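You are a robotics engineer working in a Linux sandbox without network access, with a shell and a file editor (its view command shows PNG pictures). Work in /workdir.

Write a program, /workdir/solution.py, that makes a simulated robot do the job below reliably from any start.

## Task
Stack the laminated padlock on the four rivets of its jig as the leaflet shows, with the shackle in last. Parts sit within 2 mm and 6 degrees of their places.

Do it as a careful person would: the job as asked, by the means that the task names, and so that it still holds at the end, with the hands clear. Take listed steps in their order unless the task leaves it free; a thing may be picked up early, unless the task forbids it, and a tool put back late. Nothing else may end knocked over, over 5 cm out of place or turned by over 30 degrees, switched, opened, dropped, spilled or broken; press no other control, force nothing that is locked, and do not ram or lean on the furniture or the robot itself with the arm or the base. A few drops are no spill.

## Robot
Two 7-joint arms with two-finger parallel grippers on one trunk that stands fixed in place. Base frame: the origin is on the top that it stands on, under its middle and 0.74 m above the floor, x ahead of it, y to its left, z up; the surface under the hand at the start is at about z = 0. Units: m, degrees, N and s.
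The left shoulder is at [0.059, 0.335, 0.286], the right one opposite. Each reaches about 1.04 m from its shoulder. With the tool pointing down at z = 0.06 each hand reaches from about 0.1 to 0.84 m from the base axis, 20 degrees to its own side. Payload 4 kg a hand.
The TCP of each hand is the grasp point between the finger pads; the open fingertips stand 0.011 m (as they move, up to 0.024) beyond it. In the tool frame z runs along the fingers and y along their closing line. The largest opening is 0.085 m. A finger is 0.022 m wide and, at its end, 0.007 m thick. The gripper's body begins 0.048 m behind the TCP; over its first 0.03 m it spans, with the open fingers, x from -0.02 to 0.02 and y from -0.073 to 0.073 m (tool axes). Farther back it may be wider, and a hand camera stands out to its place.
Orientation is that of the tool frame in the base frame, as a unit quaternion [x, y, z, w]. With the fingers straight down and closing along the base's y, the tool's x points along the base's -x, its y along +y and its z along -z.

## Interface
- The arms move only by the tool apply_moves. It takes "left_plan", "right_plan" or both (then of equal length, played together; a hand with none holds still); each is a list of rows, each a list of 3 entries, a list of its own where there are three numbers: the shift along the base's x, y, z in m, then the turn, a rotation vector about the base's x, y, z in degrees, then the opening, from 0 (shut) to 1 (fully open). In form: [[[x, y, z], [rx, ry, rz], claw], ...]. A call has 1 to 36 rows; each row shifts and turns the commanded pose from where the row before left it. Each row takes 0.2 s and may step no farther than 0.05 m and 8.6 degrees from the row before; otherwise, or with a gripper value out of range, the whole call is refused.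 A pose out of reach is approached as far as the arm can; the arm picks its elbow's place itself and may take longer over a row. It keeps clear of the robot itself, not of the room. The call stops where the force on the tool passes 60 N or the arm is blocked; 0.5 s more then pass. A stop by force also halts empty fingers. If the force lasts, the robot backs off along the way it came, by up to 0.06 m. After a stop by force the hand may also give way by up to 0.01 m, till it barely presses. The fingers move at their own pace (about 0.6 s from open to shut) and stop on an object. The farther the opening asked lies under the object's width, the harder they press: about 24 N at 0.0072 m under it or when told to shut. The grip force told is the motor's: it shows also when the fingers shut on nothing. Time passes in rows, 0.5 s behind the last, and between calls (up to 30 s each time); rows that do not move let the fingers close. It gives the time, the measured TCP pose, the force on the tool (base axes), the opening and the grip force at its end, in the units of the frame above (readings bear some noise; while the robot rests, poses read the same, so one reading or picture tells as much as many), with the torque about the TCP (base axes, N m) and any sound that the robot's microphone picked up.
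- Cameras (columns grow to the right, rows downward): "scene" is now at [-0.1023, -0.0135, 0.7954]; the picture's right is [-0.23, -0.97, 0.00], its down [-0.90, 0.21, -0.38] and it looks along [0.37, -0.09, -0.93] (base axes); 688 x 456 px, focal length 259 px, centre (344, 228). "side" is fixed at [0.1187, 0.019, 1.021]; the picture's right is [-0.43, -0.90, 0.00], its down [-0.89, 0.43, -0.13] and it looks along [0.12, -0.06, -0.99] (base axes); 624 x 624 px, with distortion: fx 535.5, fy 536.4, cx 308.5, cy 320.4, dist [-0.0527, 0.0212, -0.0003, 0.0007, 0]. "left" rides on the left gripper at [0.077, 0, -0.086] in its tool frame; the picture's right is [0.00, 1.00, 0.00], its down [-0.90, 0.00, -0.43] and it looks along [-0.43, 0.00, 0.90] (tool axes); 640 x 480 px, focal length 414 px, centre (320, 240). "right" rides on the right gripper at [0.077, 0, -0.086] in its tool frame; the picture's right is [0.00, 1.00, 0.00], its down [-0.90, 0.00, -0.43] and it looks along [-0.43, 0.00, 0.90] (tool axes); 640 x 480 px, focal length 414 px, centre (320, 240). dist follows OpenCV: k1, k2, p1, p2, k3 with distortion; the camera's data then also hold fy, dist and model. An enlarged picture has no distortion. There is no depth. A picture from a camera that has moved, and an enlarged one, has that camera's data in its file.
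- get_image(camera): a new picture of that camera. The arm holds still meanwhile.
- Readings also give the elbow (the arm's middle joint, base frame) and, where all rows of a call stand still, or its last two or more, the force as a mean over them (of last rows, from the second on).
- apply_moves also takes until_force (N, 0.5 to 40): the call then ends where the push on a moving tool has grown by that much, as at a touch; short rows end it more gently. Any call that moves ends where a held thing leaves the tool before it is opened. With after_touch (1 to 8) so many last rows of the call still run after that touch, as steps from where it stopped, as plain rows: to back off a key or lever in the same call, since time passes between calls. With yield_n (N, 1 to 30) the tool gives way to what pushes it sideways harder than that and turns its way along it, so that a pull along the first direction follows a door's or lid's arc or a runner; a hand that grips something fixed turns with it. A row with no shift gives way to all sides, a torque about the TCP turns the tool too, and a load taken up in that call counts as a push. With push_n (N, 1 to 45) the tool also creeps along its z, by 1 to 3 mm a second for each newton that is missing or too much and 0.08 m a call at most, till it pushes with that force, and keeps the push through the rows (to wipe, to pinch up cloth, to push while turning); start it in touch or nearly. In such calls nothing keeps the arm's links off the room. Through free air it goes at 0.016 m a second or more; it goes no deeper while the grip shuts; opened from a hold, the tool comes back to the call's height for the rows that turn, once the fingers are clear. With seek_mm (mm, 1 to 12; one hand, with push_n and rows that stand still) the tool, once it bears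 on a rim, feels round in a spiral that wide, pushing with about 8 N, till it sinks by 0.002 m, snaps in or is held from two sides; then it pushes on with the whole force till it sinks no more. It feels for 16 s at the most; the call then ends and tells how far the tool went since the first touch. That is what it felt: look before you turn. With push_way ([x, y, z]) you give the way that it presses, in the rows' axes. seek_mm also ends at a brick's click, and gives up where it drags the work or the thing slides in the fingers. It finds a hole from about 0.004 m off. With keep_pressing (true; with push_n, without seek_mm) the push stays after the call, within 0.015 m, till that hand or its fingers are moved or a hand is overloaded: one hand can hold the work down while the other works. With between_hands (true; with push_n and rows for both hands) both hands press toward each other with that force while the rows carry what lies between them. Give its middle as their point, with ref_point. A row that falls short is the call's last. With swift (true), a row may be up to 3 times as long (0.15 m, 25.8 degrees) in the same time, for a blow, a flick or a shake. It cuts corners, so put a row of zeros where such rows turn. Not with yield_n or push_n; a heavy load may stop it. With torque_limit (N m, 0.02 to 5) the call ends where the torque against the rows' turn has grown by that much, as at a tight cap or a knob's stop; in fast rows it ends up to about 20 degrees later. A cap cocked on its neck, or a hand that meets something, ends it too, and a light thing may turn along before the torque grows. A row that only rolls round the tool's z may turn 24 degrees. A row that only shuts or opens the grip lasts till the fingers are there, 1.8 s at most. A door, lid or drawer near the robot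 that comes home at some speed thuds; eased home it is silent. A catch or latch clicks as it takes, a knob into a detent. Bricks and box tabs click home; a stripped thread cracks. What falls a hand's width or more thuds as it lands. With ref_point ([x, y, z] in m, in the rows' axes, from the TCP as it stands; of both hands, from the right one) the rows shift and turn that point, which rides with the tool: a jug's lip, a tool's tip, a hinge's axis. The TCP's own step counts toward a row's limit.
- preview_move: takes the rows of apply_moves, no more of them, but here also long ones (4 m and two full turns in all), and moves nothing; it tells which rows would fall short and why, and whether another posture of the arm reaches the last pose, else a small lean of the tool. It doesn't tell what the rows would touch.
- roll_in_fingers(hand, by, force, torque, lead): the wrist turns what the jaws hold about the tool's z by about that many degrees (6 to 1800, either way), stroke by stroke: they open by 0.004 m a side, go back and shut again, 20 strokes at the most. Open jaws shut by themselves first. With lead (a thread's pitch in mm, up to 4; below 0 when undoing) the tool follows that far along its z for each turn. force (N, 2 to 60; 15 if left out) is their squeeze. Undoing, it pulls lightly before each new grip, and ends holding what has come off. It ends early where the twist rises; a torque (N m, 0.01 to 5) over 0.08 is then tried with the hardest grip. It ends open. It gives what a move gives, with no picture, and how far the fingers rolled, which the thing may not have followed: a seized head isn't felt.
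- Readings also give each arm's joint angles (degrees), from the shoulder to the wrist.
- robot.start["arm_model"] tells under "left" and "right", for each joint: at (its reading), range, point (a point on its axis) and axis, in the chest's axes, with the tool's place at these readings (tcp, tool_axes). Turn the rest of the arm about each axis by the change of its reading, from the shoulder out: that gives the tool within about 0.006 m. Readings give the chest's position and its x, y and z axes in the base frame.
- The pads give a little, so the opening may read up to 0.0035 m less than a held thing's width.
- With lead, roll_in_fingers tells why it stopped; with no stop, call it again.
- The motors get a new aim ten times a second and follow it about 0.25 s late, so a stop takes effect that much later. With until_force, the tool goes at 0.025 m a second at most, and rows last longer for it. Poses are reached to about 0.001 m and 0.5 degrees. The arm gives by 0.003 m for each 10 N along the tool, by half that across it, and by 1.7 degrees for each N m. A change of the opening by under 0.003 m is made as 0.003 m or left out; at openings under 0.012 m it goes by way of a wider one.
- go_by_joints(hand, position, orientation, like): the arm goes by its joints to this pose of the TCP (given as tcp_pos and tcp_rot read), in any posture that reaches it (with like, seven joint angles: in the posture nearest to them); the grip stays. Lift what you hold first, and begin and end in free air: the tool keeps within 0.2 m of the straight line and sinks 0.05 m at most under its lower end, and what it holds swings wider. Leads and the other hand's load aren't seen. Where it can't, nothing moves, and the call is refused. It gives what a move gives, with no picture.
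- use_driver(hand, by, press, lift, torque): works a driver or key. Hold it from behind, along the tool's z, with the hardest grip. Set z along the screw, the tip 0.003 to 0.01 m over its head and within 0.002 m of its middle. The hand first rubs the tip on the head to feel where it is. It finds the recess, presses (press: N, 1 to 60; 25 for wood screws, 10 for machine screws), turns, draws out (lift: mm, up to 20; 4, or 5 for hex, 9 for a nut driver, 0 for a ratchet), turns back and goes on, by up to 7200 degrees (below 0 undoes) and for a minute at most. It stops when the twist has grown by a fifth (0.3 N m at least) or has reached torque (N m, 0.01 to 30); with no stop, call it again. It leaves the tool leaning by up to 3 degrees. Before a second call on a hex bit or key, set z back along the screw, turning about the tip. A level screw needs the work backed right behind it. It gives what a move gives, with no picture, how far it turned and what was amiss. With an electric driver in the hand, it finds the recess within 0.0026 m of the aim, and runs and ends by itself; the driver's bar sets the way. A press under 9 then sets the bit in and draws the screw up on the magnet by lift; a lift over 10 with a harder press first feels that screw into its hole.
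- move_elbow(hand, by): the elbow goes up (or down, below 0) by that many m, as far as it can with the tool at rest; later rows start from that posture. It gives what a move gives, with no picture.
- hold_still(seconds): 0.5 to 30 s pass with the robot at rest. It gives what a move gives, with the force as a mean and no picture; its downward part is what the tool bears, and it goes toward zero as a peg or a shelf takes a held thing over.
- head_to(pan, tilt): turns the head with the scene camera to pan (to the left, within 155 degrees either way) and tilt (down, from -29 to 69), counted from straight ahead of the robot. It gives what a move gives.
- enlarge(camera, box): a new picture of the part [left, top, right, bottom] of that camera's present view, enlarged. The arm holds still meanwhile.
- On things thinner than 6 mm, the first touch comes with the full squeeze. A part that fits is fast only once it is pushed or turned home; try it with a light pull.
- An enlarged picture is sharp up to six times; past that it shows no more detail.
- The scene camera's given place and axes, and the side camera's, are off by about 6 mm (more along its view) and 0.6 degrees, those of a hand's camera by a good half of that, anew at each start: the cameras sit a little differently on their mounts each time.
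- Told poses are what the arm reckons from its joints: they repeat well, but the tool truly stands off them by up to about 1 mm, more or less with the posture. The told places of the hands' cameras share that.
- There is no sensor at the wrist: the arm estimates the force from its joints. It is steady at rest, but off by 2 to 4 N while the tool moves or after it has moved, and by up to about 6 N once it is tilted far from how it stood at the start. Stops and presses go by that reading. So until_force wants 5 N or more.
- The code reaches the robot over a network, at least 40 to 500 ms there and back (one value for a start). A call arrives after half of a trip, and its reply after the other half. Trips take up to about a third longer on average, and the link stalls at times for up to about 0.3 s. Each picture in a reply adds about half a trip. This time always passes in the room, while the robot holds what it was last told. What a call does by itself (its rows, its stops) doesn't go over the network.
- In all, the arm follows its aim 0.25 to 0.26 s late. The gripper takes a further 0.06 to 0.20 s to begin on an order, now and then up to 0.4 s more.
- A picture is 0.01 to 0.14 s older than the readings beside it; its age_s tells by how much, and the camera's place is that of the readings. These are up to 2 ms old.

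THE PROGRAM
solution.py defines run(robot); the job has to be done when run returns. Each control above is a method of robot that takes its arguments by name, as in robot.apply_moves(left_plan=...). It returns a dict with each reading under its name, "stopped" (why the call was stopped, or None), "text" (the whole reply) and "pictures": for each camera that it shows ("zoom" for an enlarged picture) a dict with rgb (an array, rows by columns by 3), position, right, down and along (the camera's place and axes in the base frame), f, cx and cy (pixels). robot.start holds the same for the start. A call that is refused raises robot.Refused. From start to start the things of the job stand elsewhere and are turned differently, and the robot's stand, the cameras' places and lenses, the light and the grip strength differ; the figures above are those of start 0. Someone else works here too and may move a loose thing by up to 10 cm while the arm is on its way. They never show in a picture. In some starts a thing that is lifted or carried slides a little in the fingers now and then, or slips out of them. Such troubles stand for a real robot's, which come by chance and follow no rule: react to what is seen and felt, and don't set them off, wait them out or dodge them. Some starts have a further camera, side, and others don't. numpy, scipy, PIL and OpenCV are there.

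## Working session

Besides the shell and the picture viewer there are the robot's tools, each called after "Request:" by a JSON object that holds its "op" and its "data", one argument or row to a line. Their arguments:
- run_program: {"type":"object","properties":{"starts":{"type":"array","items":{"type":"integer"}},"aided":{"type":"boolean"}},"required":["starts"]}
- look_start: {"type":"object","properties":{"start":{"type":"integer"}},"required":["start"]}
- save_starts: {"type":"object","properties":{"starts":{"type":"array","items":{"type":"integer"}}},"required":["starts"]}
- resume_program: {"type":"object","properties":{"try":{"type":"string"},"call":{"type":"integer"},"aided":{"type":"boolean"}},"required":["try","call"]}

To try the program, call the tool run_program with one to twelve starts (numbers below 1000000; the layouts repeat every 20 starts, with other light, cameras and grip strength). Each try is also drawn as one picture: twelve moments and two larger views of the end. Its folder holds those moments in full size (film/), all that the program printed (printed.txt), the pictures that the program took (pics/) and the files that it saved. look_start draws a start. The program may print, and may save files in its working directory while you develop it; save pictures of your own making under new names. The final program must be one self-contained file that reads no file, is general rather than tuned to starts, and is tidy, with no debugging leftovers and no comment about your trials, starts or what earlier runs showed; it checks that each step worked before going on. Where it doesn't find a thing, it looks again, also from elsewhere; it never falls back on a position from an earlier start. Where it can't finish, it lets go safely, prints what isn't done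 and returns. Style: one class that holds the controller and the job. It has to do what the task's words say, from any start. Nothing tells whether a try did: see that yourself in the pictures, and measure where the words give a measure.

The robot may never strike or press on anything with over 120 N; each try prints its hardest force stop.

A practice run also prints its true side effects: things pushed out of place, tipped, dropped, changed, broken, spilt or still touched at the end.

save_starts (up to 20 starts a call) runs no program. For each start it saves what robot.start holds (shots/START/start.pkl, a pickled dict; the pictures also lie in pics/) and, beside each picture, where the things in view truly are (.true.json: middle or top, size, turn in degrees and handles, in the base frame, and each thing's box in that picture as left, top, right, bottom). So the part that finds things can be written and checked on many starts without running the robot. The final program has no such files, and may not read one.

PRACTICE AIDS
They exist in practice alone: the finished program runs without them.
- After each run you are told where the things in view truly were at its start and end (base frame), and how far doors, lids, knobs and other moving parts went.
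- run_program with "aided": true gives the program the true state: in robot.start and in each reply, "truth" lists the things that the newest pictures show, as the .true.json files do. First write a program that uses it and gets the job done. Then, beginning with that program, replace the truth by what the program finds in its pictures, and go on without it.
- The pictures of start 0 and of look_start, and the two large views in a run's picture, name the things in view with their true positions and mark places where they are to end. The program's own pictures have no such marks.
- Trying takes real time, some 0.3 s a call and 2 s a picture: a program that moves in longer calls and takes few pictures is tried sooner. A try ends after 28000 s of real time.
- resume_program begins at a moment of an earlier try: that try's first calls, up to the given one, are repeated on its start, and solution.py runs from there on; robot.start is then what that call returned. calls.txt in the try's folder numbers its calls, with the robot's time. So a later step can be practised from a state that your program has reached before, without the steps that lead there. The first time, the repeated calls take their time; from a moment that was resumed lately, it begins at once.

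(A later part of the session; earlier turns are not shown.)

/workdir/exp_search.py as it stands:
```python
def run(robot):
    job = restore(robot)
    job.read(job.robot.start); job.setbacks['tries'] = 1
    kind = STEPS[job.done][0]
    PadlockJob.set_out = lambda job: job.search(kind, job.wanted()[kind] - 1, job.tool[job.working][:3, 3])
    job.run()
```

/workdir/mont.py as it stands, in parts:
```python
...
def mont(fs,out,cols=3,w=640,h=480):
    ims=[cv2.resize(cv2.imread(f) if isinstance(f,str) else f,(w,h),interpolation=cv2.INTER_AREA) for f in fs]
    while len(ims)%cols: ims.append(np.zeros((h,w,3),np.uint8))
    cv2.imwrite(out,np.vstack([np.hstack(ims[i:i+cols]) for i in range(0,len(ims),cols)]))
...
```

```bash
cd /workdir && cmp solution.py src/main.py && cp solution.py src/main_final039.py && for d in runs/039_start*; do echo $d $(wc -l < $d/calls.txt) $(grep -ci 'leaves\|left the tool\|slip\|thud' $d/calls.txt); done; ls runs/039_start501 runs/039_start501/film; head -30 runs/039_start501/calls.txt | cut -c1-160
```

```text
runs/039_start500 226 0
runs/039_start501 240 0
runs/039_start502 228 0
runs/039_start503 229 0
runs/039_start504 246 0
runs/039_start505 233 0
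runs/039_start506 232 0
runs/039_start507 222 0
runs/039_start508 232 0
runs/039_start509 244 0
runs/039_start501:
calls.txt
film
film.png
pics
printed.txt
solution.py

runs/039_start501/film:
00_0s.png
01_22s.png
02_41s.png
03_76s.png
04_110s.png
05_146s.png
06_180s.png
07_234s.png
08_298s.png
09_375s.png
10_448s.png
11_552s.png
1 1.4 s apply_moves
2 3.1 s apply_moves
3 6.1 s go_by_joints
4 9.6 s go_by_joints
5 11.2 s apply_moves
6 11.6 s get_image
7 13.7 s enlarge
8 14.5 s enlarge
9 16.4 s enlarge
10 18.1 s enlarge
11 19.0 s enlarge
12 20.7 s enlarge
13 21.6 s enlarge
14 22.6 s enlarge
15 24.2 s enlarge
16 26.8 s enlarge
17 28.8 s enlarge
18 30.8 s enlarge
19 36.0 s apply_moves
20 36.5 s get_image
21 37.6 s enlarge
22 38.7 s enlarge
23 39.9 s enlarge
24 41.3 s enlarge
25 42.3 s enlarge
26 44.4 s enlarge
27 50.2 s apply_moves
28 51.8 s apply_moves
29 52.3 s get_image
30 53.5 s enlarge
```

View /workdir/runs/039_start501/film.png

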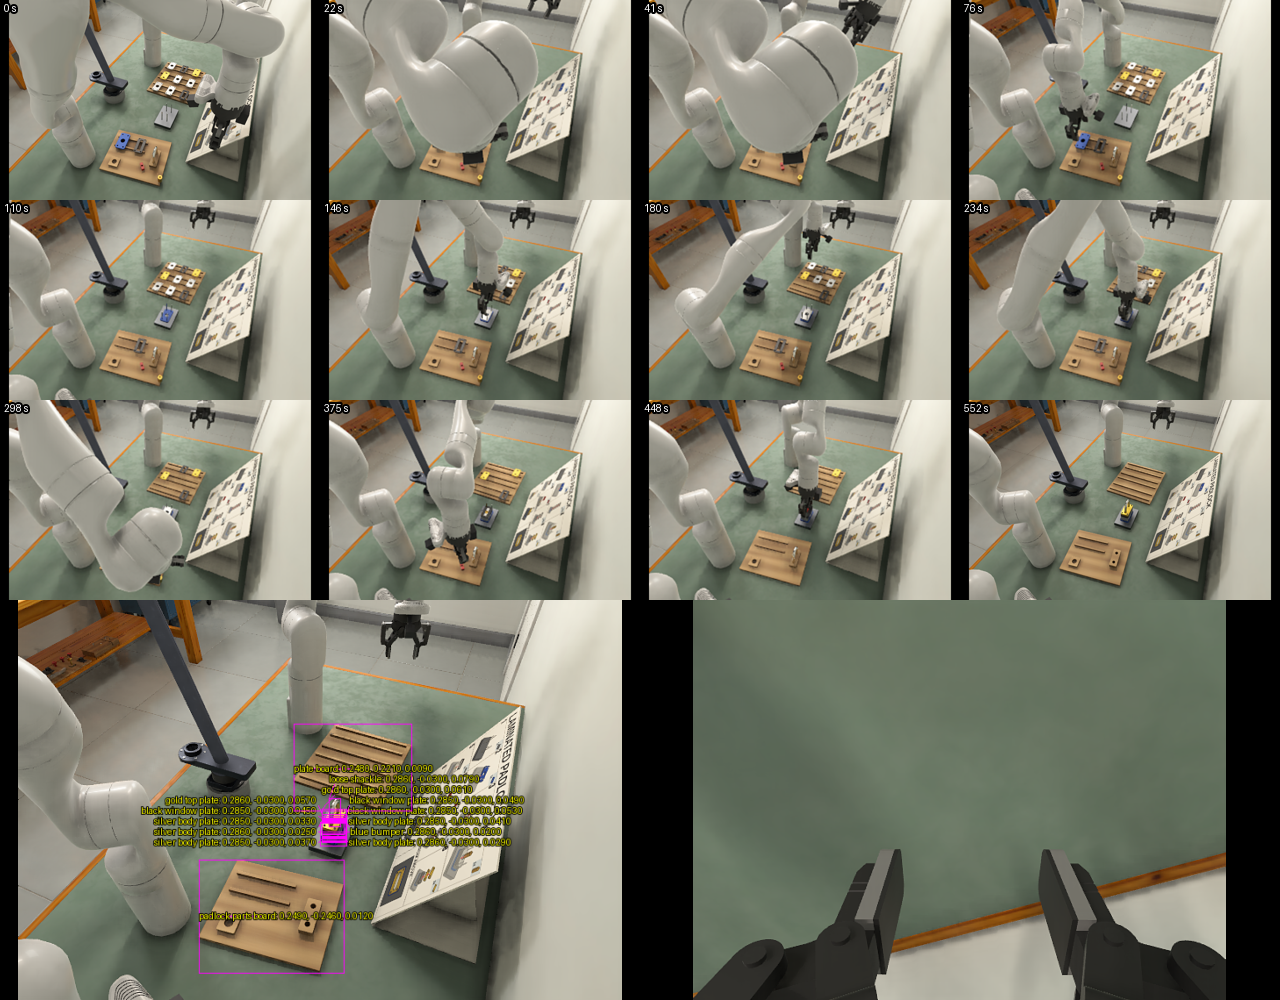

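```bash
cd /workdir && cat mont.py; ls runs/039_start501/pics | head -8; ls runs/039_start501/pics/*.png | wc -l; python3 - <<'E'
import glob,re
for d in sorted(glob.glob('runs/039_start*')):
    L=[l.split() for l in open(d+'/calls.txt')]
    s=''.join({'apply_moves':'m','enlarge':'z','get_image':'I','preview_move':'P','go_by_joints':'J','move_elbow':'E'}.get(l[3],'?') for l in L)
    print(d[-3:], s.count('P'), s.count('I'), s)
E
```

```text
import cv2,numpy as np,sys
def mont(fs,out,cols=3,w=640,h=480):
    ims=[cv2.resize(cv2.imread(f) if isinstance(f,str) else f,(w,h),interpolation=cv2.INTER_AREA) for f in fs]
    while len(ims)%cols: ims.append(np.zeros((h,w,3),np.uint8))
    cv2.imwrite(out,np.vstack([np.hstack(ims[i:i+cols]) for i in range(0,len(ims),cols)]))
if __name__=='__main__':
    mont(sys.argv[4:],sys.argv[1],int(sys.argv[2]),int(sys.argv[3]),int(sys.argv[3])*3//4)
000_left.json
000_left.png
000_right.json
000_right.png
000_scene.json
000_scene.png
000_side.json
000_side.png
76
500 14 4 mmJJmIzzzzzzzzzzzzzmIzzzzzzzzmmIzzzzmImPmmzmmmmzmmmzPmzmmmmzmmmzmPmmzmmmmzmzmmmzPmmzmmmmzmmmzPmmzmmmmzmmmzPmmzmmmmzmmmzmPmmzmmmmzmmmzPmmzmmmmzmmmzmPmmzmmmmzmmmzPmmzmmmmzmmmzPmmzmmmmzmmmzPmmzmmmmzmmmzPmmzmmmmzmmmzPmmzmmmmzmmmzm
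501 15 5 mmJJmIzzzzzzzzzzzzmIzzzzzzmmIzzzmImPmmzmmmmzmmmzmPmmzmmmmzmmmzPmmzmmmmzmmmzPmmzmmmEmzmmmzPmmzmmmmzmmmzPmmzmmmmzmzmmmzPmmzmmmmEmIzPmmzmmmmzmmmzPmmzmmmEmzmzmmmzmPmmzmmmmzmmmzPmEmzmmmmzmmmzPmmzmmmmzmmmzmPmmzmmmmzmmmzPmmzmmmmzmmmzPmmzmmmmzmmmzm
502 14 4 mmJJmIzzzzzzzzzzzzzzmIzzzzzzmmIzzzmImPmmzmmmmzmmmzmPmmzmmmmzmmmzPmmzmmmmzmmmzPmmzmmmmzmmmzPmmzmmmmzmmmzPmmzmmmmzmmmzPmmzmmmmzmmmzPmmzmmmEmzmmmzmPmmzmmmmzmmmzPmmzmmmmzmmmzmPmmzmmmmzmmmzPmmzmmmmzmmmmzPmmzmmmmmzmmmzmPmmzmmmEmzmmmzm
503 16 4 mmJJmIzzzzzzzzzzzzzzzzmIzzzzzmmIzzzmIzmPmmzmmmmzmmmzmPmmzmmmmzmmmzPmmzmmmmzmmmzPmmzmmmmzmmmzPmmzmmmmzmmmzPPPmmzmmmmzmmmzmPmmzmmmmzmzmmmzPmmzmmmmzmmmzPmmzmmmmzmmmzPmmzmmmmzmmmzmPmmzmmmmzmmmzPmmzmmmmzmmmzPmmzmmmmzmmmzPmmzmmmmzmmmzm
504 15 5 mmJJmIzzzzzzzzzzzzzzzmIzzzzzzmmIzmImPmmzmmmmzmmmzPmzmmmmzmmmzmPmmzmmmmzmmmzPmmzmmmmzmmmzPmmzmmmmzmmmzPmmzmmmmzmmmzmPmmzmmmmzmzmmmzPmmzmmmmzmmmzPmmzmmmmzmmmmzPmmzmmmmmmIzPmmzmmmmzmmmzmmmzmzmmmzmPmmzmmmmzmmmzPmmzmmmmzmmmzPmmzmmmmzmmmzPmmzmmmmzmmmzm
505 14 4 mmJJmIzzzzzzzzzzzzzzzzzmIzzzzzzmmIzzzzzmImPmmzmmmmzmmmzPmzmmmmzmzmmmzPmmzmmmmzmmmzPmmzmmmmzmmmzPmmzmmmmzmmmzmPmmzmmmmzmmmzPmmzmmmEmzmmmzPmmzmmmmzmmmzmPmmzmmmmzmzmmmzPmmzmmmmzmmmzmPmmzmmmmzmmmzPmmzmmmmzmmmmzPmmzmmmmzmmmzPmmzmmmmzmmmzm
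506 15 5 mmJJmIzzzzzzzzzzzzzzmIzzzzmmIzzmImPmmzmmmmzmmmzPmzmmmmzmmmzmPmmzmmmmzmmmzPmmzmmmmzmmmzPmmzmmmmzmmmzPmmzmmmEmmmIzPmmzmmmmzmmmzPmmzmmmmzmmmzPmmzmmmmzmmmzPmmzmmmmzmmmmzPmmzmmmmzmmmzPmmzmmmmzmmmzPmmzmmmmzmmmzmPmmzmmmmzmmmzPmmzmmmmzmmmzm
507 14 4 mmJJmIzzzzzzzzzzzzmIzzzzzmmIzzzzmImPmmzmmmmzmmmzPmzmmmmzmmmzPmmzmmmmzmmmzmPmmzmmmmzmmmzPmmzmmmmzmmmzPmmzmmmmzmmmzmPmmzmmmmzmmmzPmmzmmmmzmmmmzPmmzmmmmzmmmzPmmzmmmmzmmmmzmPmmzmmmmzmmmzPmmzmmmmzmmmzPmmzmmmmzmmmzPmmzmmmmzmmmzm
508 14 4 mmJJmIzzzzzzzzzzzzzzmIzzzzzzzmmIzzzzmImPmmzmmmmzmmmzmPmmzmmmmzmmmzPmmzmmmmzmmmzPmmzmmmmzmmmzPmmzmmmmzmmmzPmmzmmmmzmmmzPmmzmmmmzmmmzPmmzmmmEmzmmmzmPmmzmmmmzmmmmzPmmzmmmmzmmmzmmmzmPmmzmmmmzmmmzPmmzmmmmzmmmzPmmzmmmmzmmmzmPmmzmmmmzmmmzm
509 20 5 mmJJmIzzzzzzzzzzzzzzmIzzzzmmIzzzmImPmmzmmmmzmmmzmPmmzmmmmzmmmzPmmzmmmmzmmmzPPmmzmmmmzmmmzPPmmzmmmEmzmmmzPPPPmmzmmmmzmmmzEmPmmzmmmmzmmmzPmmzmmmEmzmmmzPmmzmmmmzmmmzPmmzmmmmzmmmzmPmmzmmmmmmIzzPmmzmmmmzmmmzPmmzmmmmzmmmzPmmzmmmmzmmmzmPmEmzmmmmzmmmzm
```

```bash
cd /workdir && python3 - <<'E'
import glob,cv2
from mont import mont
fs=[]
for s in (501,504,506,509):
    d=f'runs/039_start{s}'
    L=[l.split() for l in open(d+'/calls.txt')]
    pics=[l for l in L if l[3] in('enlarge','get_image')]
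    files=[f for f in sorted(glob.glob(d+'/pics/*.png')) if '/000_' not in f]
    i=[k for k,l in enumerate(pics) if l[3]=='get_image'][4]
    print(s,len(pics),len(files),i,files[i])
    fs+=files[i-1:i+5] if s!=509 else files[i-1:i+1]+files[i+2:i+6]
mont(fs,'/tmp/m.png',6,320,240)
E
```

```text
501 72 72 45 runs/039_start501/pics/157_right.png
504 75 75 55 runs/039_start504/pics/205_left.png
506 69 69 40 runs/039_start506/pics/140_right.png
509 71 71 56 runs/039_start509/pics/225_right.png
```

View /tmp/m.png

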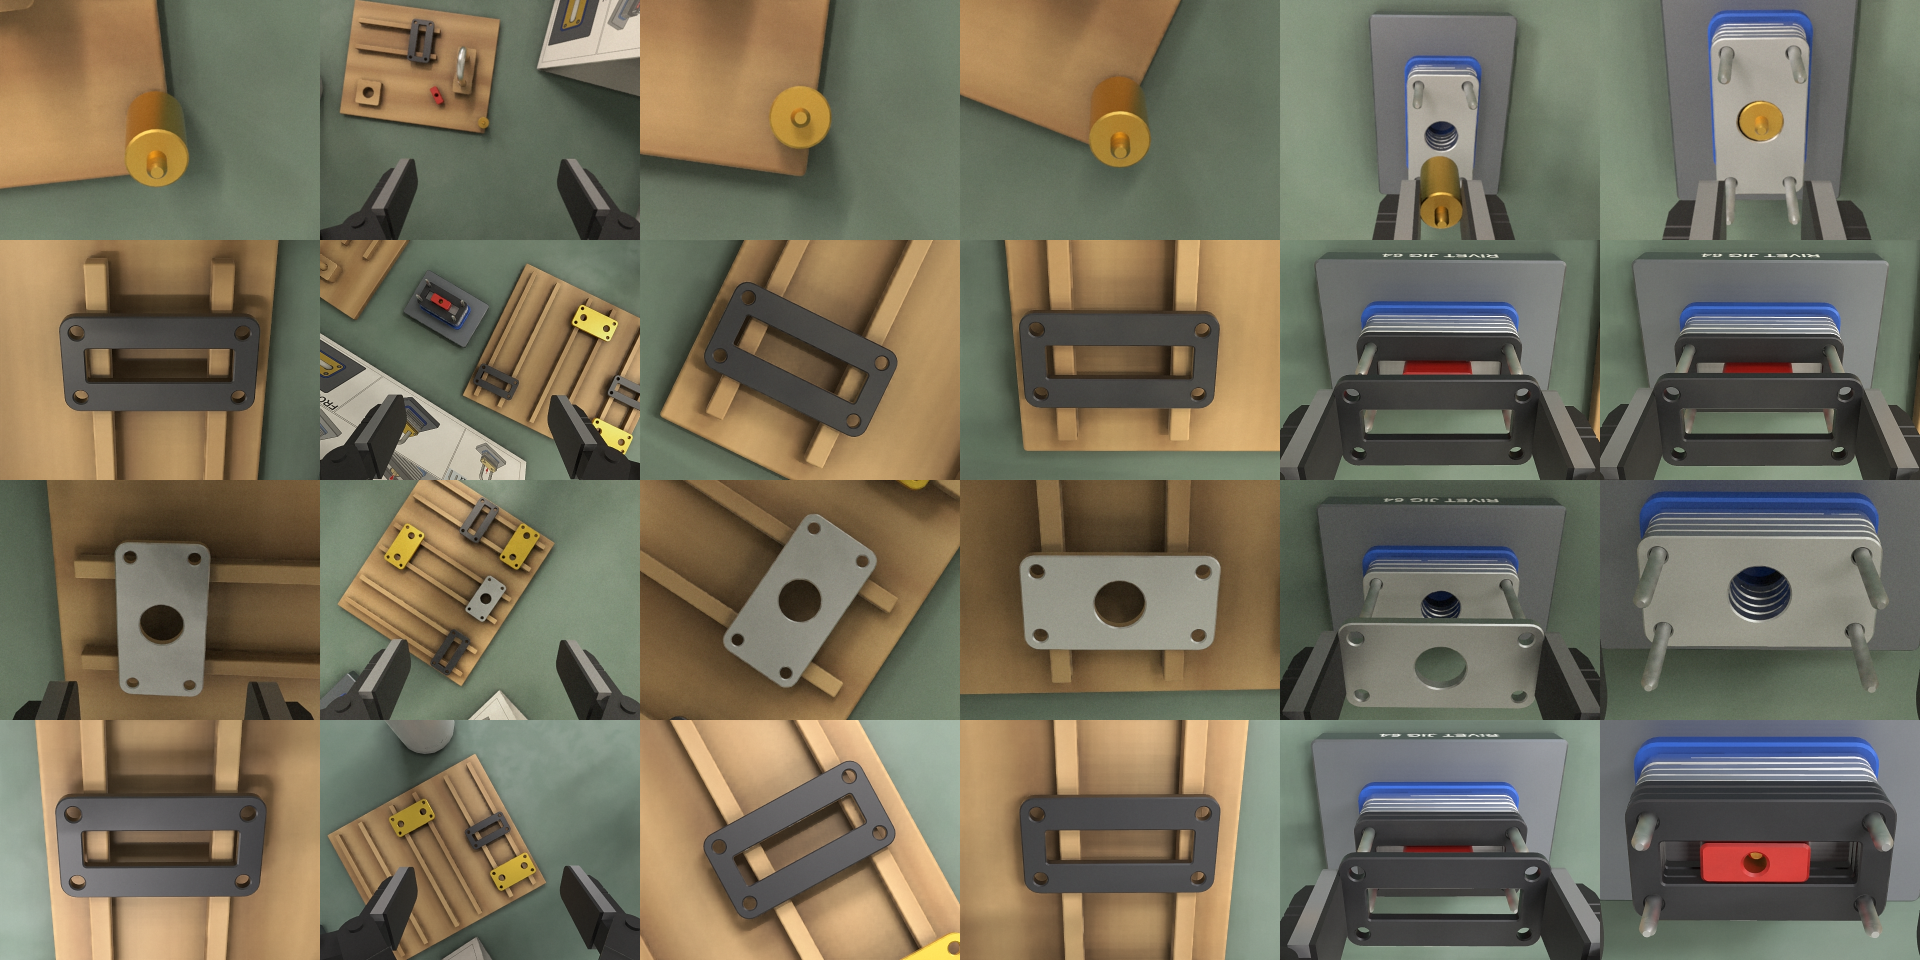

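```bash
cd /workdir && cat tr.sh; for s in 210 213 219; do echo == $s; sh tr.sh runs/034_start$s 130 | grep -n -i 'inject\|drop' | head; done; sh tr.sh runs/034_start213 130 | tail -50 | head -40
```

```text
# compact trace view
cut -c1-${2:-170} $1/trace.txt | grep -v "locate\|travel" | sed 's/  */ /g; s/stopped in row \([0-9]*\).*the force on the tool changed.*/touch row \1/'
== 210
36: move left t=72.9 SHORT [ -55.3 -106.1 53.4 0.3 -0.1 -2.5] F [-1.2, -0.3, 0.2] w 60.1 left the tool (injected) [74.1,
72: move right t=170.9 SHORT [-20.4 143.7 24.5 0.1 0. 1.8] F [-1.5, 0.4, -0.5] w 53.6 left the tool (injected) [68.5, 36.
97: move right t=228.2 SHORT [-24. 237.6 23.6 -0. -0. 1.6] F [-1.7, 0.9, 0.2] w 53.6 left the tool (injected) [62.2, 46.7
144: move right t=342.1 SHORT [ -61.1 -420.5 -2. 0.5 -0.3 -125.4] F [-1.8, 2.0, -0.7] w 6.8 left the tool (injected) [-4.2
189: move left t=474.1 SHORT [ 0.7 0.7 -3. -0. -0.4 -0.1] F [-1.5, -0.5, 0.2] w 0.0 left the tool (injected) [76.7, 57.9, 3.1, 
226: move right t=566.4 SHORT [-25.5 332.7 24.2 0.1 0.3 1.7] F [-1.9, 0.6, -0.6] w 53.6 left the tool (injected) [73.7, 58.
274: move left t=685.5 SHORT [ 0.2 -0.2 0.2 -0. -0.1 -0.3] F [-0.6, -0.2, 1.2] w 37.2 left the tool (injected) [78.6, 30.2, 30.1
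== 213
101: move right t=233.0 SHORT [ 49.2 -47.7 25.9 0. -0.1 -30. ] F [0.6, -0.5, 0.7] w 5.2 left the tool (injected) [34.9, 21.9,
== 219
100: move left t=245.4 SHORT [ 51.7 -105.2 87.5 -0.2 -0.2 15. ] F [-0.5, 0.8, 0.6] w 5.3 left the tool (injected) [45.2, 
 move left t=361.5 SHORT [ 0.4 0.4 13.1 0.1 -0.1 -0.1] F [0.1, 1.1, -0.6] w 44.8 stopped in row 13 (left hand): the force on 
 move left t=363.0 SHORT [ 0.2 0.2 12.9 -0.2 -0.2 -0.2] F [1.0, 1.5, 0.5] w 44.8 stopped in row 4 (left hand): the force on th
 pick None w 44.8 jig [284.9 -29.9 -0.6 90.2 0. 0. ]
 recognise p66 core 0.73 [344. -9.7 7. -18. 19.2 85.1]
 scan left (None,) [371.5 -15.6 219.7] missing {} leaflet [414.6 10.2 0. -4.5 -63. -0. ] mount [[-4.2, 3.34, 2.17, -0.27, 
ADD core 16 False t=368.6 cpu=51
 plan core [344. -9.7 7. ] right (0, 0, 17) [ 0 0 -1] w34 t-10 cost 60.9 final False yaw -16>-62 ok True
 recognise p67 core 0.85 [345.8 -8.6 7.9 -16.2 -0. 89.8]
 pick None w 44.8 jig [284.9 -29.9 -0.6 90.2 0. 0. ]
ADD core 16 False t=385.8 cpu=55
 plan core [345.8 -8.6 7.9] right (0, 0, 17) [0 0 1] w34 t0 cost 56.2 final False yaw -196>-196 ok True
 recognise p68 core 0.86 [345.3 -8.6 7.9 -16.3 -0. 89.8]
 move right t=401.1 SHORT [-0.6 0.7 13.1 -0. 0.1 -0.1] F [1.1, 0.4, 1.8] w 44.8 stopped in row 13 (right hand): the force on
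 move right t=402.5 SHORT [-0.4 0.6 13.1 -0. 0.1 -0.1] F [0.9, 0.6, 1.7] w 44.8 stopped in row 3 (right hand): the force on 
 pick None w 44.8 jig [284.9 -29.9 -0.6 90.2 0. 0. ]
 recognise p70 core 0.86 [346. -9. 7.8 163.5 0. -90. ]
 scan right (None,) [370.7 -32.6 221. ] missing {} leaflet [414.6 10.2 0. -4.5 -63. -0. ] mount [[-0.45, 0.93, -5.74, 0.51
ADD core 16 False t=412.8 cpu=60
 plan core [346. -9. 7.8] left (0, 0, 17) [0 0 1] w34 t0 cost 61.5 final False yaw 163>163 ok True
 recognise p71 core 0.82 [344.9 -8.6 7.8 163.7 0. -89.9]
 move left t=434.7 SHORT [-0. -0. 12.8 -0.4 0.3 -0.1] F [1.4, 1.1, 0.2] w 45.2 stopped in row 13 (left hand): the force on t
 move left t=436.1 SHORT [-0.1 0.5 12.9 -0. -0.1 -0.1] F [0.4, 1.9, 0.1] w 44.8 stopped in row 3 (left hand): the force on th
 pick None w 44.8 jig [284.9 -29.9 -0.6 90.2 0. 0. ]
 recognise p73 core 0.76 [344.2 -9.5 6.7 -18. 19.1 85.2]
 scan left (None,) [371.3 -15.7 218.6] missing {} leaflet [414.6 10.2 0. -4.5 -63. -0. ] mount [[-4.2, 3.34, 2.17, -0.27, 
ADD core 16 False t=444.6 cpu=64
 plan core [344.2 -9.5 6.7] left (0, 0, 17) [ 0 0 -1] w34 t-10 cost 69.5 final False yaw -16>-17 ok True
 ELBOW left [9.4, 46.4, -51.1, 75.8, 10.6, 81.5, 109.2] [0.3582, 0.288, 0.5799] > [22.9, 38.6, -21.8, 76.5, -8.1, 81.3, 125.1
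 recognise p74 core 0.85 [344.4 -8.5 7.9 -16. -0. 89.9]
 pick None w 44.8 jig [284.9 -29.9 -0.6 90.2 0. 0. ]
ADD core 16 False t=456.1 cpu=68
 plan core [344.4 -8.5 7.9] left (0, 0, 17) [ 0 0 -1] w34 t0 cost 63.0 final False yaw -16>-16 ok True
 recognise p75 core 0.85 [344.6 -8.3 7.8 -16.2 0. 90. ]
 move left t=466.8 SHORT [ 0. -0.5 13.1 -0.1 -0.2 -0.1] F [0.1, 1.3, 1.7] w 44.8 stopped in row 14 (left hand): the force on t
 move left t=468.4 SHORT [-0.5 -0.8 13. -0.6 -0.3 -0.2] F [0.7, 0.5, 0.3] w 45.2 stopped in row 4 (left hand): the force on th
 pick None w 44.8 jig [284.9 -29.9 -0.6 90.2 0. 0. ]
 recognise p77 core 0.43 [347.8 -11. 7.9 -24. 0. 89.9]
 scan left (None,) [370. -16. 219.1] missing {'core': 1} leaflet [414.6 10.2 0. -4.5 -63. -0. ] mount [[-4.2, 3.34, 2.17
 recognise p79 core 0.75 [344. -9.8 7.9 -16.3 -0. 90. ]
 scan left (None,) [426.9 62.1 269.6] missing {} leaflet [414.3 9.4 0. -4.5 -63. -0. ] mount [[-4.2, 3.34, 2.17, -0.27, 
```

```bash
cd /workdir && cat src/dev.py; cat src/inject.py
```

```text
# ---- development tracing (not part of the final program)
import pickle as _pk, time as _time
np.set_printoptions(precision=1, suppress=True, linewidth=200)
_log = open('trace.txt', 'w'); _n = [0]
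def _p(*a): print(*a, file=_log, flush=True)
def _ps(T):
    if T is None: return 'None'
    return str(np.r_[T[:3, 3], Rotation.from_matrix(T[:3, :3]).as_euler('ZYX', degrees=True)])
def _wrap(name, after):
    f = getattr(PadlockJob, name)
    def g(self, *a, **k):
        r = f(self, *a, **k); after(self, r, *a, **k); return r
    setattr(PadlockJob, name, g)
_read = PadlockJob.read
def _rd(self, reply):
    self._r = reply; _read(self, reply)
PadlockJob.read = _rd
def _look(self, pic, hand, points=None, margin=0):
    _n[0] += 1; self._pic = _n[0]
    st = {k: v for k, v in self.__dict__.items() if k not in ('robot', '_r', 'paper', 'carried', 'bare')}
    if points is None: st['bare'] = np.packbits(self.bare)
    st['loose'] = [tuple(p) for p in self.loose]; st['setbacks'] = Counter()
    cv2.imwrite(f'p{_n[0]:03d}.png', pic.rgb[:, :, ::-1])
    _pk.dump(dict(pose=pic.pose, focal=pic.focal, centre=pic.centre, hand=hand, state=st, calls=[]), open(f'p{_n[0]:03d}.pkl', 'wb'))
_wrap('look', _look)
def _loc(self, r, picture, shape, guesses, reach, doubt, screens=()):
    kind = next((k for k, v in SHAPES.items() if v is shape), 'pads' if isinstance(shape[0], Line) else 'plain')
    f = f'p{self._pic:03d}.pkl'; d = _pk.load(open(f, 'rb'))
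    d['calls'].append(dict(kind=kind, cam=picture.pose, guesses=guesses[:60], reach=reach, doubt=doubt, screens=[([tuple(p[:8]) + (tuple(map(tuple, p.holes)),) if isinstance(p, Prism) else tuple(p) for p in s], T) for s, T in screens], result=(r.pose, r.score)))
    _pk.dump(d, open(f, 'wb'))
    _p(f'      locate p{self._pic} {kind} {r.score:.2f}/{r.evidence:.0f} {_ps(r.pose)} d0 {gap(r.pose, guesses[0])}')
_wrap('matches', lambda s, r, *a: _loc(s, s.best(r), *a))
_wrap('recognise', lambda s, r, *a: _p(f'    recognise p{s._pic} {r[0].kind} {r[1]:.2f} {_ps(r[0].pose)}'))
_wrap('scan', lambda s, r, h, *a: _p(f'  scan {h} {a} {s.tool[h][:3, 3]} missing {dict(s.missing())} leaflet {_ps(s.leaflet)} mount {np.array(s.mount_errors[h]).round(2).tolist()}'))
_wrap('in_reach', lambda s, r, p: _p(f'  plan {p.part.kind} {p.part.pose[:3, 3]} {p.hand} {p.grip.point} {np.round(p.grip.line, 1) * p.grip.side} w{p.grip.width} t{p.grip.tilt} s{p.grip.slide} cost {p.cost:.1f} final {p.final} yaw {s.polar(p.hand, s.grasp(p.part, p.grip))[3]:.0f}>{s.polar(p.hand, p.goal @ inv(p.part.pose) @ s.grasp(p.part, p.grip))[3]:.0f} ok {r}'))
def _mv(s, r, h, poses, steps=45, touch=None):
    q = s._r
    if not r or touch or q.get('sound'):
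        _p(f'    move {h} t={q["clock"]} {"ok" if r else "SHORT"} {gap(s.tool[h], poses[-1])} F {q[h + "_ft_force"]} w {s.opening[h]:.1f} {(q["stopped"] or "")[:110]} {q.get("sound") or ""} {"" if r or touch else q[h + "_joint angles"]}')
_wrap('move', _mv)
for _name in ('pick', 'measure'): _wrap(_name, lambda s, r, *a, _name=_name: _p(f'  {_name} {_ps(r)} w {s.opening[s.working]:.1f} jig {_ps(s.jig)}'))
for _name in ('tamp', 'lower', 'insert', 'confirm', 'set_down', 'straighten'): _wrap(_name, lambda s, r, *a, _name=_name: _p(f'  {_name} {r}'))
_adv = PadlockJob.advance
def _adv2(s):
    n = s.done; kind = STEPS[n][0]; _adv(s)
    _p(f'ADD {kind} {STEPS[n][1]} {s.done > n} t={s._r["clock"]} cpu={_time.process_time():.0f}')
    if s.done == n: print('retry', kind, STEPS[n][1], end='; ')
PadlockJob.advance = _adv2
_wrap('rummage', lambda s, r, h, kind, *a: _p(f'  rummage p{s._pic} {kind} missing {dict(s.missing())} {_ps(s.loose[-1].pose) if s.loose else None}'))

_rec = PadlockJob.recognise
def _rec2(self, picture, kinds, guesses, screens):
    r = _rec(self, picture, kinds, guesses, screens)
    f = f'p{self._pic:03d}.pkl'; d = _pk.load(open(f, 'rb'))
    d['rec'] = dict(kinds=kinds, guesses=guesses, screens=d['calls'][0]['screens'])
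    d['calls'] = [dict(d['calls'][0], kind=r[0].kind, result=(r[0].pose, r[1]))]
    _pk.dump(d, open(f, 'wb'))
    return r
PadlockJob.recognise = _rec2

_sq = PadlockJob.squeeze
def _sq2(self, hand, opening):
    _sq(self, hand, opening); self._t0 = self._r['clock']; self._at = self.tool[hand][:3, 3].copy(); _p(f'    squeeze t={self._t0} w {self.opening[hand]:.1f} force {self._r[hand + "_grip_force"]}')
PadlockJob.squeeze = _sq2
def _mv2(s, r, h, poses, steps=45, touch=None):
    if 'left the tool' in (s._r['stopped'] or ''):
        m = f'LOST {STEPS[s.done][0]} after {s._r["clock"] - s._t0:.1f}s, moved {s.tool[h][:3, 3] - s._at}, to jig {s.tool[h][:3, 3] - (s.jig[:3, 3] if s.jig is not None else 0)}'
        _p(m); print(m)
_wrap('move', _mv2)
_tv = PadlockJob.travel
def _tv2(s, hand, pose, step=45.):
    a = s.joints[hand][2]; t = s._r['clock']; r = _tv(s, hand, pose, step)
    _p(f'      travel {hand} {t} twist {a} > {s.joints[hand][2]} elbow {s._r[hand + "_elbow"]} {r} t={s._r["clock"]}')
    return r
PadlockJob.travel = _tv2
_init = PadlockJob.__init__
class _Spy:
    def __init__(self, r, job): self._x = r; self._job = job
    def __getattr__(self, k): return getattr(self._x, k)
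    def move_elbow(self, hand, by):
        a = self._job.joints[hand]; b = self._job._r[hand + '_elbow']; r = self._x.move_elbow(hand=hand, by=by)
        _p('      ELBOW', hand, a, b, '>', r[hand + '_joint angles'], r[hand + '_elbow'], r['stopped'], r['text'][:120].replace('\n', ' | ')); return r
def _init2(self, robot): _init(self, _Spy(robot, self))
PadlockJob.__init__ = _init2


# ---- fault injection (development only): let go of parts in mid-air
class _Dropper:
    def __init__(self, robot):
        self._robot = robot; self.job = None; self.at = None; self.seen = set()
        self.rng = np.random.default_rng(int(abs(robot.start['left_tcp_pos'][0]) * 1e4 + abs(robot.start['right_tcp_pos'][1]) * 1e7))
    def __getattr__(self, k): return getattr(self._robot, k)
    def apply_moves(self, **k):
        job = self.job; hand = 'left' if 'left_plan' in k else 'right'; rows = k[hand + '_plan']
        if job.carried and job.done not in self.seen:
            self.seen.add(job.done)
            if self.rng.random() < ODDS.get(job.carried.part.kind, ODDS['plate']):
                self.at = job._t0 + self.rng.uniform(*WHEN)
        if self.at is not None and job.carried and 'until_force' not in k:
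            n = max(int((self.at - job._r['clock']) / .2), 0)
            if n < len(rows):
                self.at = None
                claw = rows[0][2]; wide = min((job.opening[hand] + 9) / 85, 1)
                still = [[0, 0, 0], [0, 0, 0]]
                tail = [r[:2] + [wide] for r in (rows[n:n + 2] + [still + [0]] * 2)[:2]]
                self._robot.apply_moves(**{hand + '_plan': rows[:n][:34] + tail})
                reply = self._robot.apply_moves(**{hand + '_plan': [still + [claw]] * 3})
                reply['stopped'] = 'left the tool (injected)'
                return reply
        elif 'until_force' in k or not job.carried: self.at = None
        return self._robot.apply_moves(**k)

def run(robot):
    d = _Dropper(robot); d.job = PadlockJob(d); d.job.run()
ODDS = {'plate': .15, 'bumper': .5, 'core': 1, 'bar': 1, 'shackle': 1}
WHEN = (.3, 3.8)
```

```bash
cd /workdir && sh tr.sh runs/034_start213 140 | sed -n 96,116p; echo; sh tr.sh runs/034_start219 140 | sed -n 96,116p; echo; sh tr.sh runs/034_start210 140 | sed -n 270,295p
```

```text
 plan core [ 355. -105.2 0. ] right (0, 0, 23) [-1. -0. -0.] w16 t0 cost 0.8 final True yaw -140>-90 ok True
 recognise p41 core 0.86 [ 356.3 -103.8 -0. 135.2 -0. -0. ]
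 move right t=226.6 ok [ 0.6 0.2 -0.3 -0.1 0.2 0.1] F [1.9, -0.2, 1.5] w 27.2 
 squeeze t=228.1 w 16.0 force 28.4
 pick [ -0.4 0. 43.4 -89.9 -0.1 179.8] w 16.0 jig [284.9 -29.9 -0.6 90.2 0. 0. ]
 move right t=233.0 SHORT [ 49.2 -47.7 25.9 0. -0.1 -30. ] F [0.6, -0.5, 0.7] w 5.2 left the tool (injected) [34.9, 21.9, -10.1, 11
LOST core after 4.9s, moved [-22.9 26.4 101.2], to jig [ 49.2 -47.2 145.4]
 set_down None
 insert None
 recognise p43 core 0.72 [345.8 -9.6 7.9 -16.4 0. 90.3]
 scan right (None,) [362.7 -93.3 219.8] missing {} leaflet [414.4 9.4 0. -4.5 -63. -0. ] mount [[-0.45, 0.93, -5.74, 0.51, -0.3, -0
ADD core 16 False t=238.3 cpu=17
 plan core [345.8 -9.6 7.9] right (0, 0, 17) [ 0 0 -1] w34 t0 cost 40.0 final False yaw -16>-61 ok True
 ELBOW right [-5.7, 32.7, -42.7, 94.6, -1.6, 71.8, 116.4] [0.282, -0.359, 0.642] > [7.4, 27.8, -21.4, 95.3, -12.3, 73.0, 127.4] [0.2531
 recognise p44 core 0.87 [345.8 -8.8 7.8 -16.2 0. 89.9]
 move right t=253.6 SHORT [ 0.3 0.3 13.5 0.2 0.1 -0.2] F [0.4, 0.5, 2.2] w 44.8 stopped in row 13 (right hand): the force on the tool 
 move right t=255.0 SHORT [ 0.1 0.5 13.5 0.2 0.1 -0.2] F [1.1, 0.2, 2.5] w 44.8 stopped in row 4 (right hand): the force on the tool c
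 pick None w 44.8 jig [284.9 -29.9 -0.6 90.2 0. 0. ]
 recognise p46 core 0.86 [346. -9. 7.8 -16.4 -0. 90. ]
 scan right (None,) [372. -33.7 219.1] missing {} leaflet [414.4 9.4 0. -4.5 -63. -0. ] mount [[-0.45, 0.93, -5.74, 0.51, -0.3, -0
ADD core 16 False t=260.3 cpu=21

 recognise p45 core 0.77 [ 341.9 -341.6 7.9 -7.8 -0. 90.3]
 move left t=237.7 ok [ 0.7 -0.1 0.8 0. 0.4 0.2] F [-0.4, 0.8, -0.1] w 27.3 
 squeeze t=239.3 w 15.7 force 30.8
 pick [-22.8 -0.1 16.2 -89.8 0.4 -79.6] w 15.7 jig [285.3 -29.8 -0.9 90.3 0. 0. ]
 move left t=245.4 SHORT [ 51.7 -105.2 87.5 -0.2 -0.2 15. ] F [-0.5, 0.8, 0.6] w 5.3 left the tool (injected) [45.2, 38.6, -31.
LOST core after 6.1s, moved [-104.8 202.4 117.8], to jig [ -50.1 -129. 146.3]
 set_down None
 ELBOW left [45.2, 38.6, -31.8, 90.6, 13.4, 50.4, 49.6] [0.2479, 0.15, 0.6169] > [60.4, 34.6, -6.6, 91.2, -7.2, 49.8, 66.6] [0.1828, 0.
 recognise p47 window plate 0.91 [ 253.4 -197. 17. 84.2 -0. -0. ]
 recognise p48 core 0.84 [ 178.4 -180.4 16.9 -140.9 -0. -89.8]
 scan left (None,) [ 268.2 -159. 219.5] missing {} leaflet [423.7 -35.3 0. -1.5 -63. -0. ] mount [[-7.84, -0.12, 8.26, 0.22, 0.19, 
ADD core 16 False t=251.8 cpu=21
 plan core [ 178.4 -180.4 16.9] left (0, 0, 23) [1. 0. 0.] w16 t0 cost 23.7 final False yaw 129>84 ok True
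 recognise p49 core 0.85 [ 179. -181. 16.9 -141. 0. -90. ]
 move left t=269.7 SHORT [-0.2 -0.6 5.7 -0. 0.3 -0. ] F [-0.7, 0.0, 0.9] w 26.9 stopped in row 17 (left hand): the force on the tool c
 move left t=271.2 SHORT [-0.5 -0.5 5.7 -0.3 -0. -0.1] F [-1.3, -0.3, 1.2] w 26.9 stopped in row 3 (left hand): the force on the tool c
 pick None w 26.9 jig [285.3 -29.8 -0.9 90.3 0. 0. ]
 recognise p51 core 0.82 [ 181.2 -178.7 16.9 39.1 -0. 90.2]
 scan left (None,) [ 225.9 -197.8 218.5] missing {} leaflet [423.7 -35.3 0. -1.5 -63. -0. ] mount [[-7.84, -0.12, 8.26, 0.22, 0.19, 
ADD core 16 False t=280.3 cpu=25
 plan core [ 181.2 -178.7 16.9] left (0, 0, 23) [-1. -0. -0.] w16 t0 cost 32.4 final False yaw 129>84 ok True

 recognise p92 shackle 0.64 [ 336.6 -236. 9. 88. 0. -0. ]
 move left t=677.3 ok [-0.1 0.3 -0.5 -0.1 0. -0.1] F [-0.6, -0.9, 2.2] w 58.9 
 squeeze t=678.9 w 47.7 force 37.1
 pick [ 0.1 -0.1 52.1 -90.1 0.1 180. ] w 47.7 jig [286.9 -30.1 -0.4 90.4 0. 0. ]
 move left t=685.5 SHORT [ 0.2 -0.2 0.2 -0. -0.1 -0.3] F [-0.6, -0.2, 1.2] w 37.2 left the tool (injected) [78.6, 30.2, 30.1, 106.5, -
LOST shackle after 6.6s, moved [-49.7 205.3 65.7], to jig [ 0.1 -0.1 128.3]
 set_down None
 insert None
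 ELBOW left [78.6, 30.2, 30.1, 106.5, -19.7, 48.3, -38.6] [0.109, 0.121, 0.648] > [72.2, 29.0, 20.8, 106.2, -13.6, 47.0, -44.5] [0.128,
 recognise p94 shackle 0.32 [245.7 12.5 17. 57.3 0. -0. ]
 recognise p95 shackle 0.12 [249.3 -4.4 0. 172.7 0. 0. ]
 recognise p96 shackle 0.56 [258.2 38.5 -2.4 -35.7 -8.6 91.7]
 scan left (None,) [320.1 -30.7 219.2] missing {'shackle': 1} leaflet [411.5 -86.1 0. 2.5 -63. 0. ] mount [[-0.74, 0.95, 0.03, 0.14
 ELBOW left [22.5, 41.0, -36.8, 77.3, 2.6, 83.2, 124.2] [0.3152, 0.231, 0.606] > [32.5, 37.2, -17.6, 77.7, -8.2, 83.7, 133.8] [0.276, 0
 recognise p98 shackle 0.30 [238.9 12. -0. 56.9 -0. 0. ]
 recognise p99 shackle 0.31 [245.2 13.2 17. 58.8 0. -0. ]
 recognise p100 shackle 0.28 [247.1 22.4 0. 51.1 0. -0. ]
 recognise p101 shackle 0.18 [251.3 -1.1 0. 156.3 -0. -0. ]
 recognise p102 shackle 0.52 [255.8 36.3 -6.2 -32.6 -9.3 84.2]
 scan left (None,) [378.2 48.2 269.3] missing {'shackle': 1} leaflet [411.6 -86.1 0. 2.5 -63. 0. ] mount [[-0.74, 0.95, 0.03, 0.14
 recognise p104 shackle 0.31 [235.2 6.9 0. 55.9 0. 0. ]
 recognise p105 shackle 0.35 [236.2 8.4 -0. 55.7 -0. 0. ]
 recognise p106 shackle 0.12 [231.3 -24.6 17. 172.5 -0. 0. ]
 recognise p107 shackle 0.51 [257.8 41.9 2.2 -36.3 -26.1 92.3]
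 scan left (None,) [ 278.5 -100.4 269.1] missing {'shackle': 1} leaflet [411.6 -86.1 0. 2.5 -63. 0. ] mount [[-0.74, 0.95, 0.03, 0
 confirm False
```

```bash
cd /workdir && python3 resume.py runs/034_start213 42 exp_search.py; python3 mont.py /tmp/m.png 3 560 runs/034_start213/p042.png runs/034_start213/p043.png runs/034_start213/p044.png runs/034_start219/p046.png runs/034_start219/p048.png runs/034_start219/p049.png runs/034_start210/p093.png runs/034_start210/p096.png runs/034_start210/p103.png; grep -n "get_image\|enlarge" runs/034_start213/calls.txt | sed -n 41,43p; grep -n "get_image\|enlarge" runs/034_start219/calls.txt | sed -n 45,47p;  grep -n "get_image\|enlarge" runs/034_start210/calls.txt | sed -n 92,94p
```

```text
128 238.6 s get_image

120:120 222.1 s enlarge
128:128 238.6 s get_image
129:129 239.2 s enlarge
120:120 233.0 s enlarge
129:129 252.1 s get_image
130:130 252.7 s enlarge
319:319 671.8 s enlarge
328:328 695.2 s get_image
329:329 696.0 s enlarge
```

View /tmp/m.png

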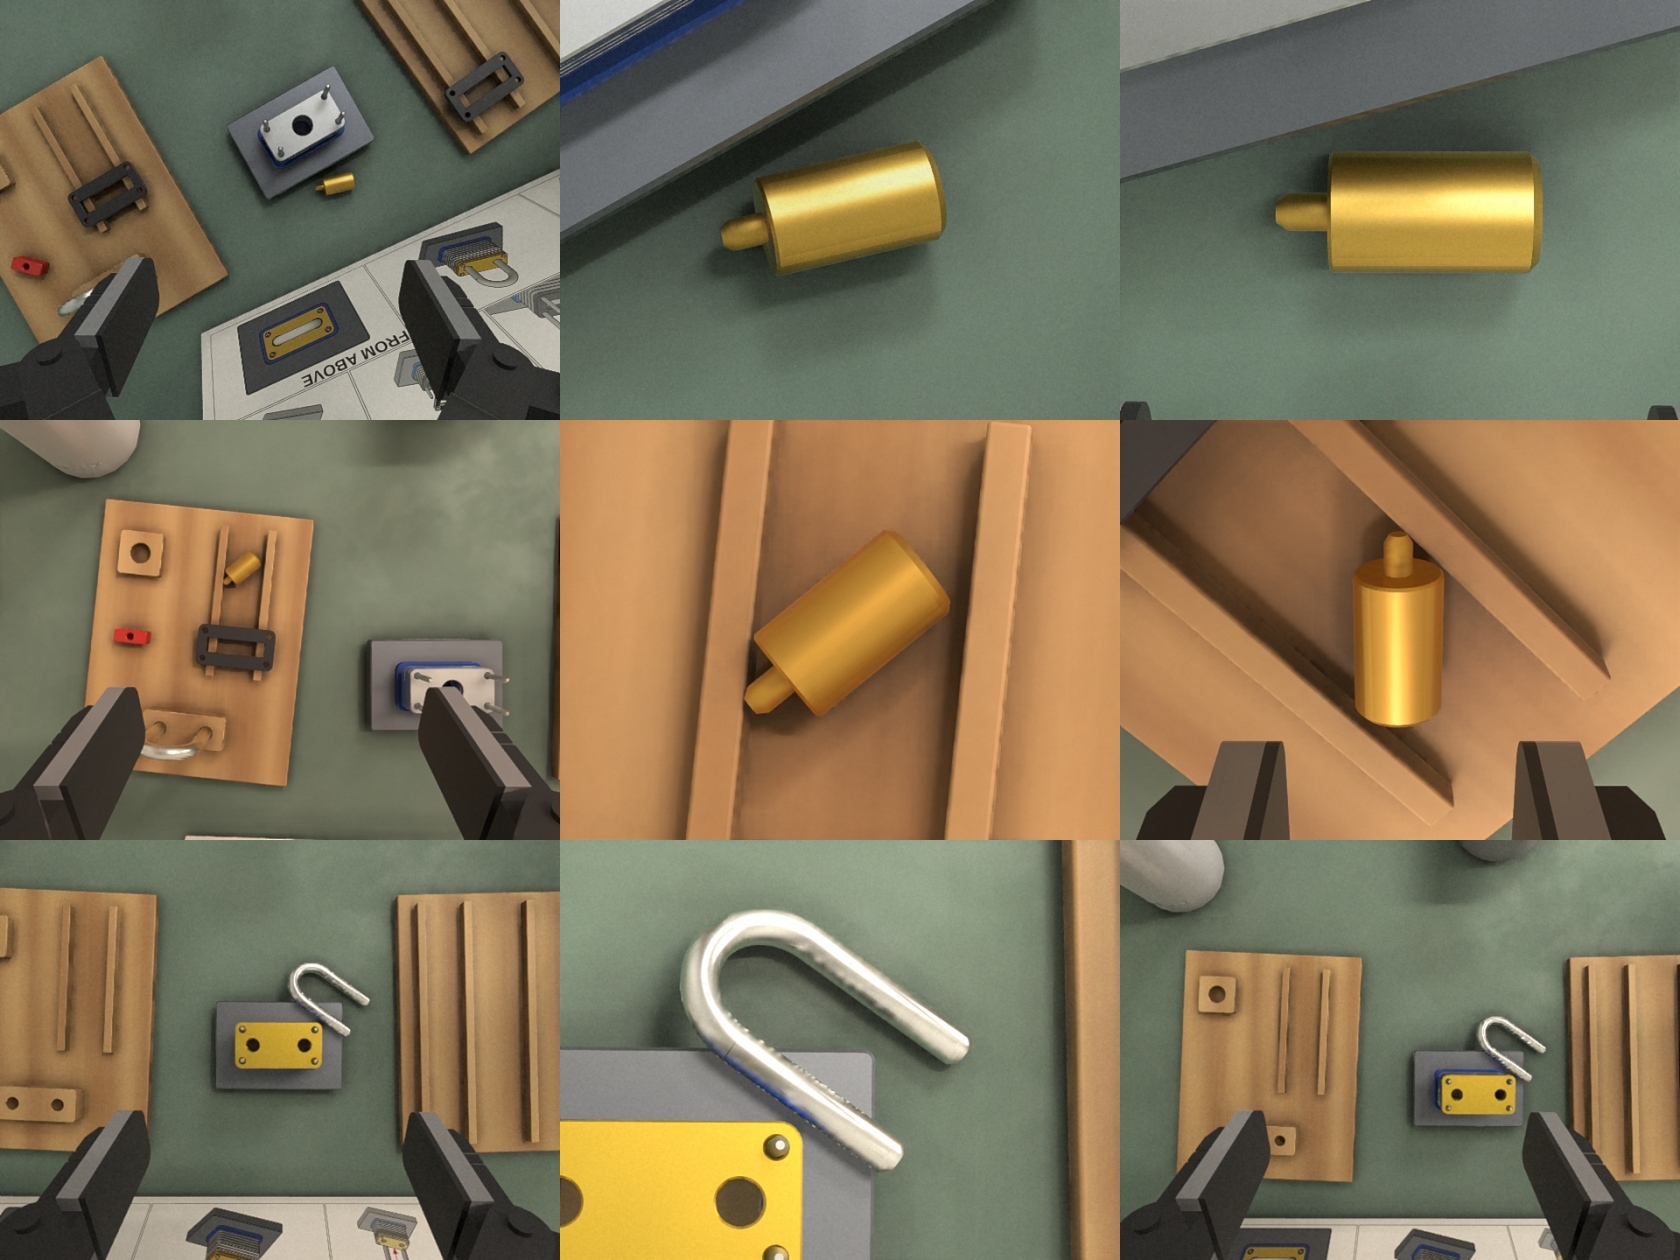

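Request:
{"op": "resume_program", "data": {
  "try": "runs/034_start213",
  "call": 128,
  "aided": true
}}

```text
start 213: the program ran to its end; ended at 569 s after 172 calls; force stops 0; side effects: none; picture: runs/040_start213/film.png
truly, at the start (base frame, m): blue bumper middle [0.178, -0.205, 0.021], turned -89.0 degrees; silver body plate middle [0.187, 0.113, 0.019], turned -84.0 degrees; silver body plate middle [0.32, 0.221, 0.019], turned -84.0 degrees; silver body plate middle [0.167, 0.3, 0.019], turned -84.0 degrees; silver body plate middle [0.258, 0.12, 0.019], turned -84.0 degrees; silver body plate middle [0.249, 0.214, 0.019], turned -84.0 degrees; black window plate middle [0.33, 0.128, 0.019], turned -84.0 degrees; black window plate middle [0.239, 0.307, 0.019], turned -84.0 degrees; black window plate middle [0.25, -0.204, 0.019], turned -89.0 degrees; gold top plate middle [0.177, 0.206, 0.019], turned -84.0 degrees; gold top plate middle [0.311, 0.315, 0.019], turned -84.0 degrees; brass lock core middle [0.356, -0.103, 0.017], turned -93.0 degrees; red locking bar middle [0.271, -0.297, 0.015], turned 46.0 degrees; loose shackle middle [0.323, -0.239, 0.045], turned -89.0 degrees; laminated padlock leaflet middle [0.511, 0.004, 0.133], turned -95.0 degrees; plate board middle [0.249, 0.214, 0.009], turned -84.0 degrees
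truly, at the end (base frame, m): blue bumper middle [0.285, -0.03, 0.02], turned -90.0 degrees; silver body plate middle [0.285, -0.03, 0.029], turned -89.0 degrees; silver body plate middle [0.285, -0.03, 0.037], turned -89.0 degrees; silver body plate middle [0.285, -0.03, 0.041], turned -90.0 degrees; silver body plate middle [0.285, -0.03, 0.025], turned -89.0 degrees; silver body plate middle [0.285, -0.03, 0.033], turned -89.0 degrees; black window plate middle [0.285, -0.03, 0.049], turned -90.0 degrees; black window plate middle [0.285, -0.03, 0.053], turned -90.0 degrees; black window plate middle [0.285, -0.03, 0.045], turned -90.0 degrees; gold top plate middle [0.286, -0.03, 0.057], turned -90.0 degrees; gold top plate middle [0.286, -0.03, 0.061], turned -90.0 degrees; brass lock core middle [0.285, -0.031, 0.033], turned 10.0 degrees; red locking bar middle [0.286, -0.031, 0.049], turned 90.0 degrees; loose shackle middle [0.286, -0.03, 0.079], turned -90.0 degrees; padlock parts board middle [0.251, -0.24, 0.012], turned -89.0 degrees; plate board middle [0.249, 0.214, 0.009], turned -84.0 degrees
retry core 16; retry core 16; retry core 16; The padlock is stacked.
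```

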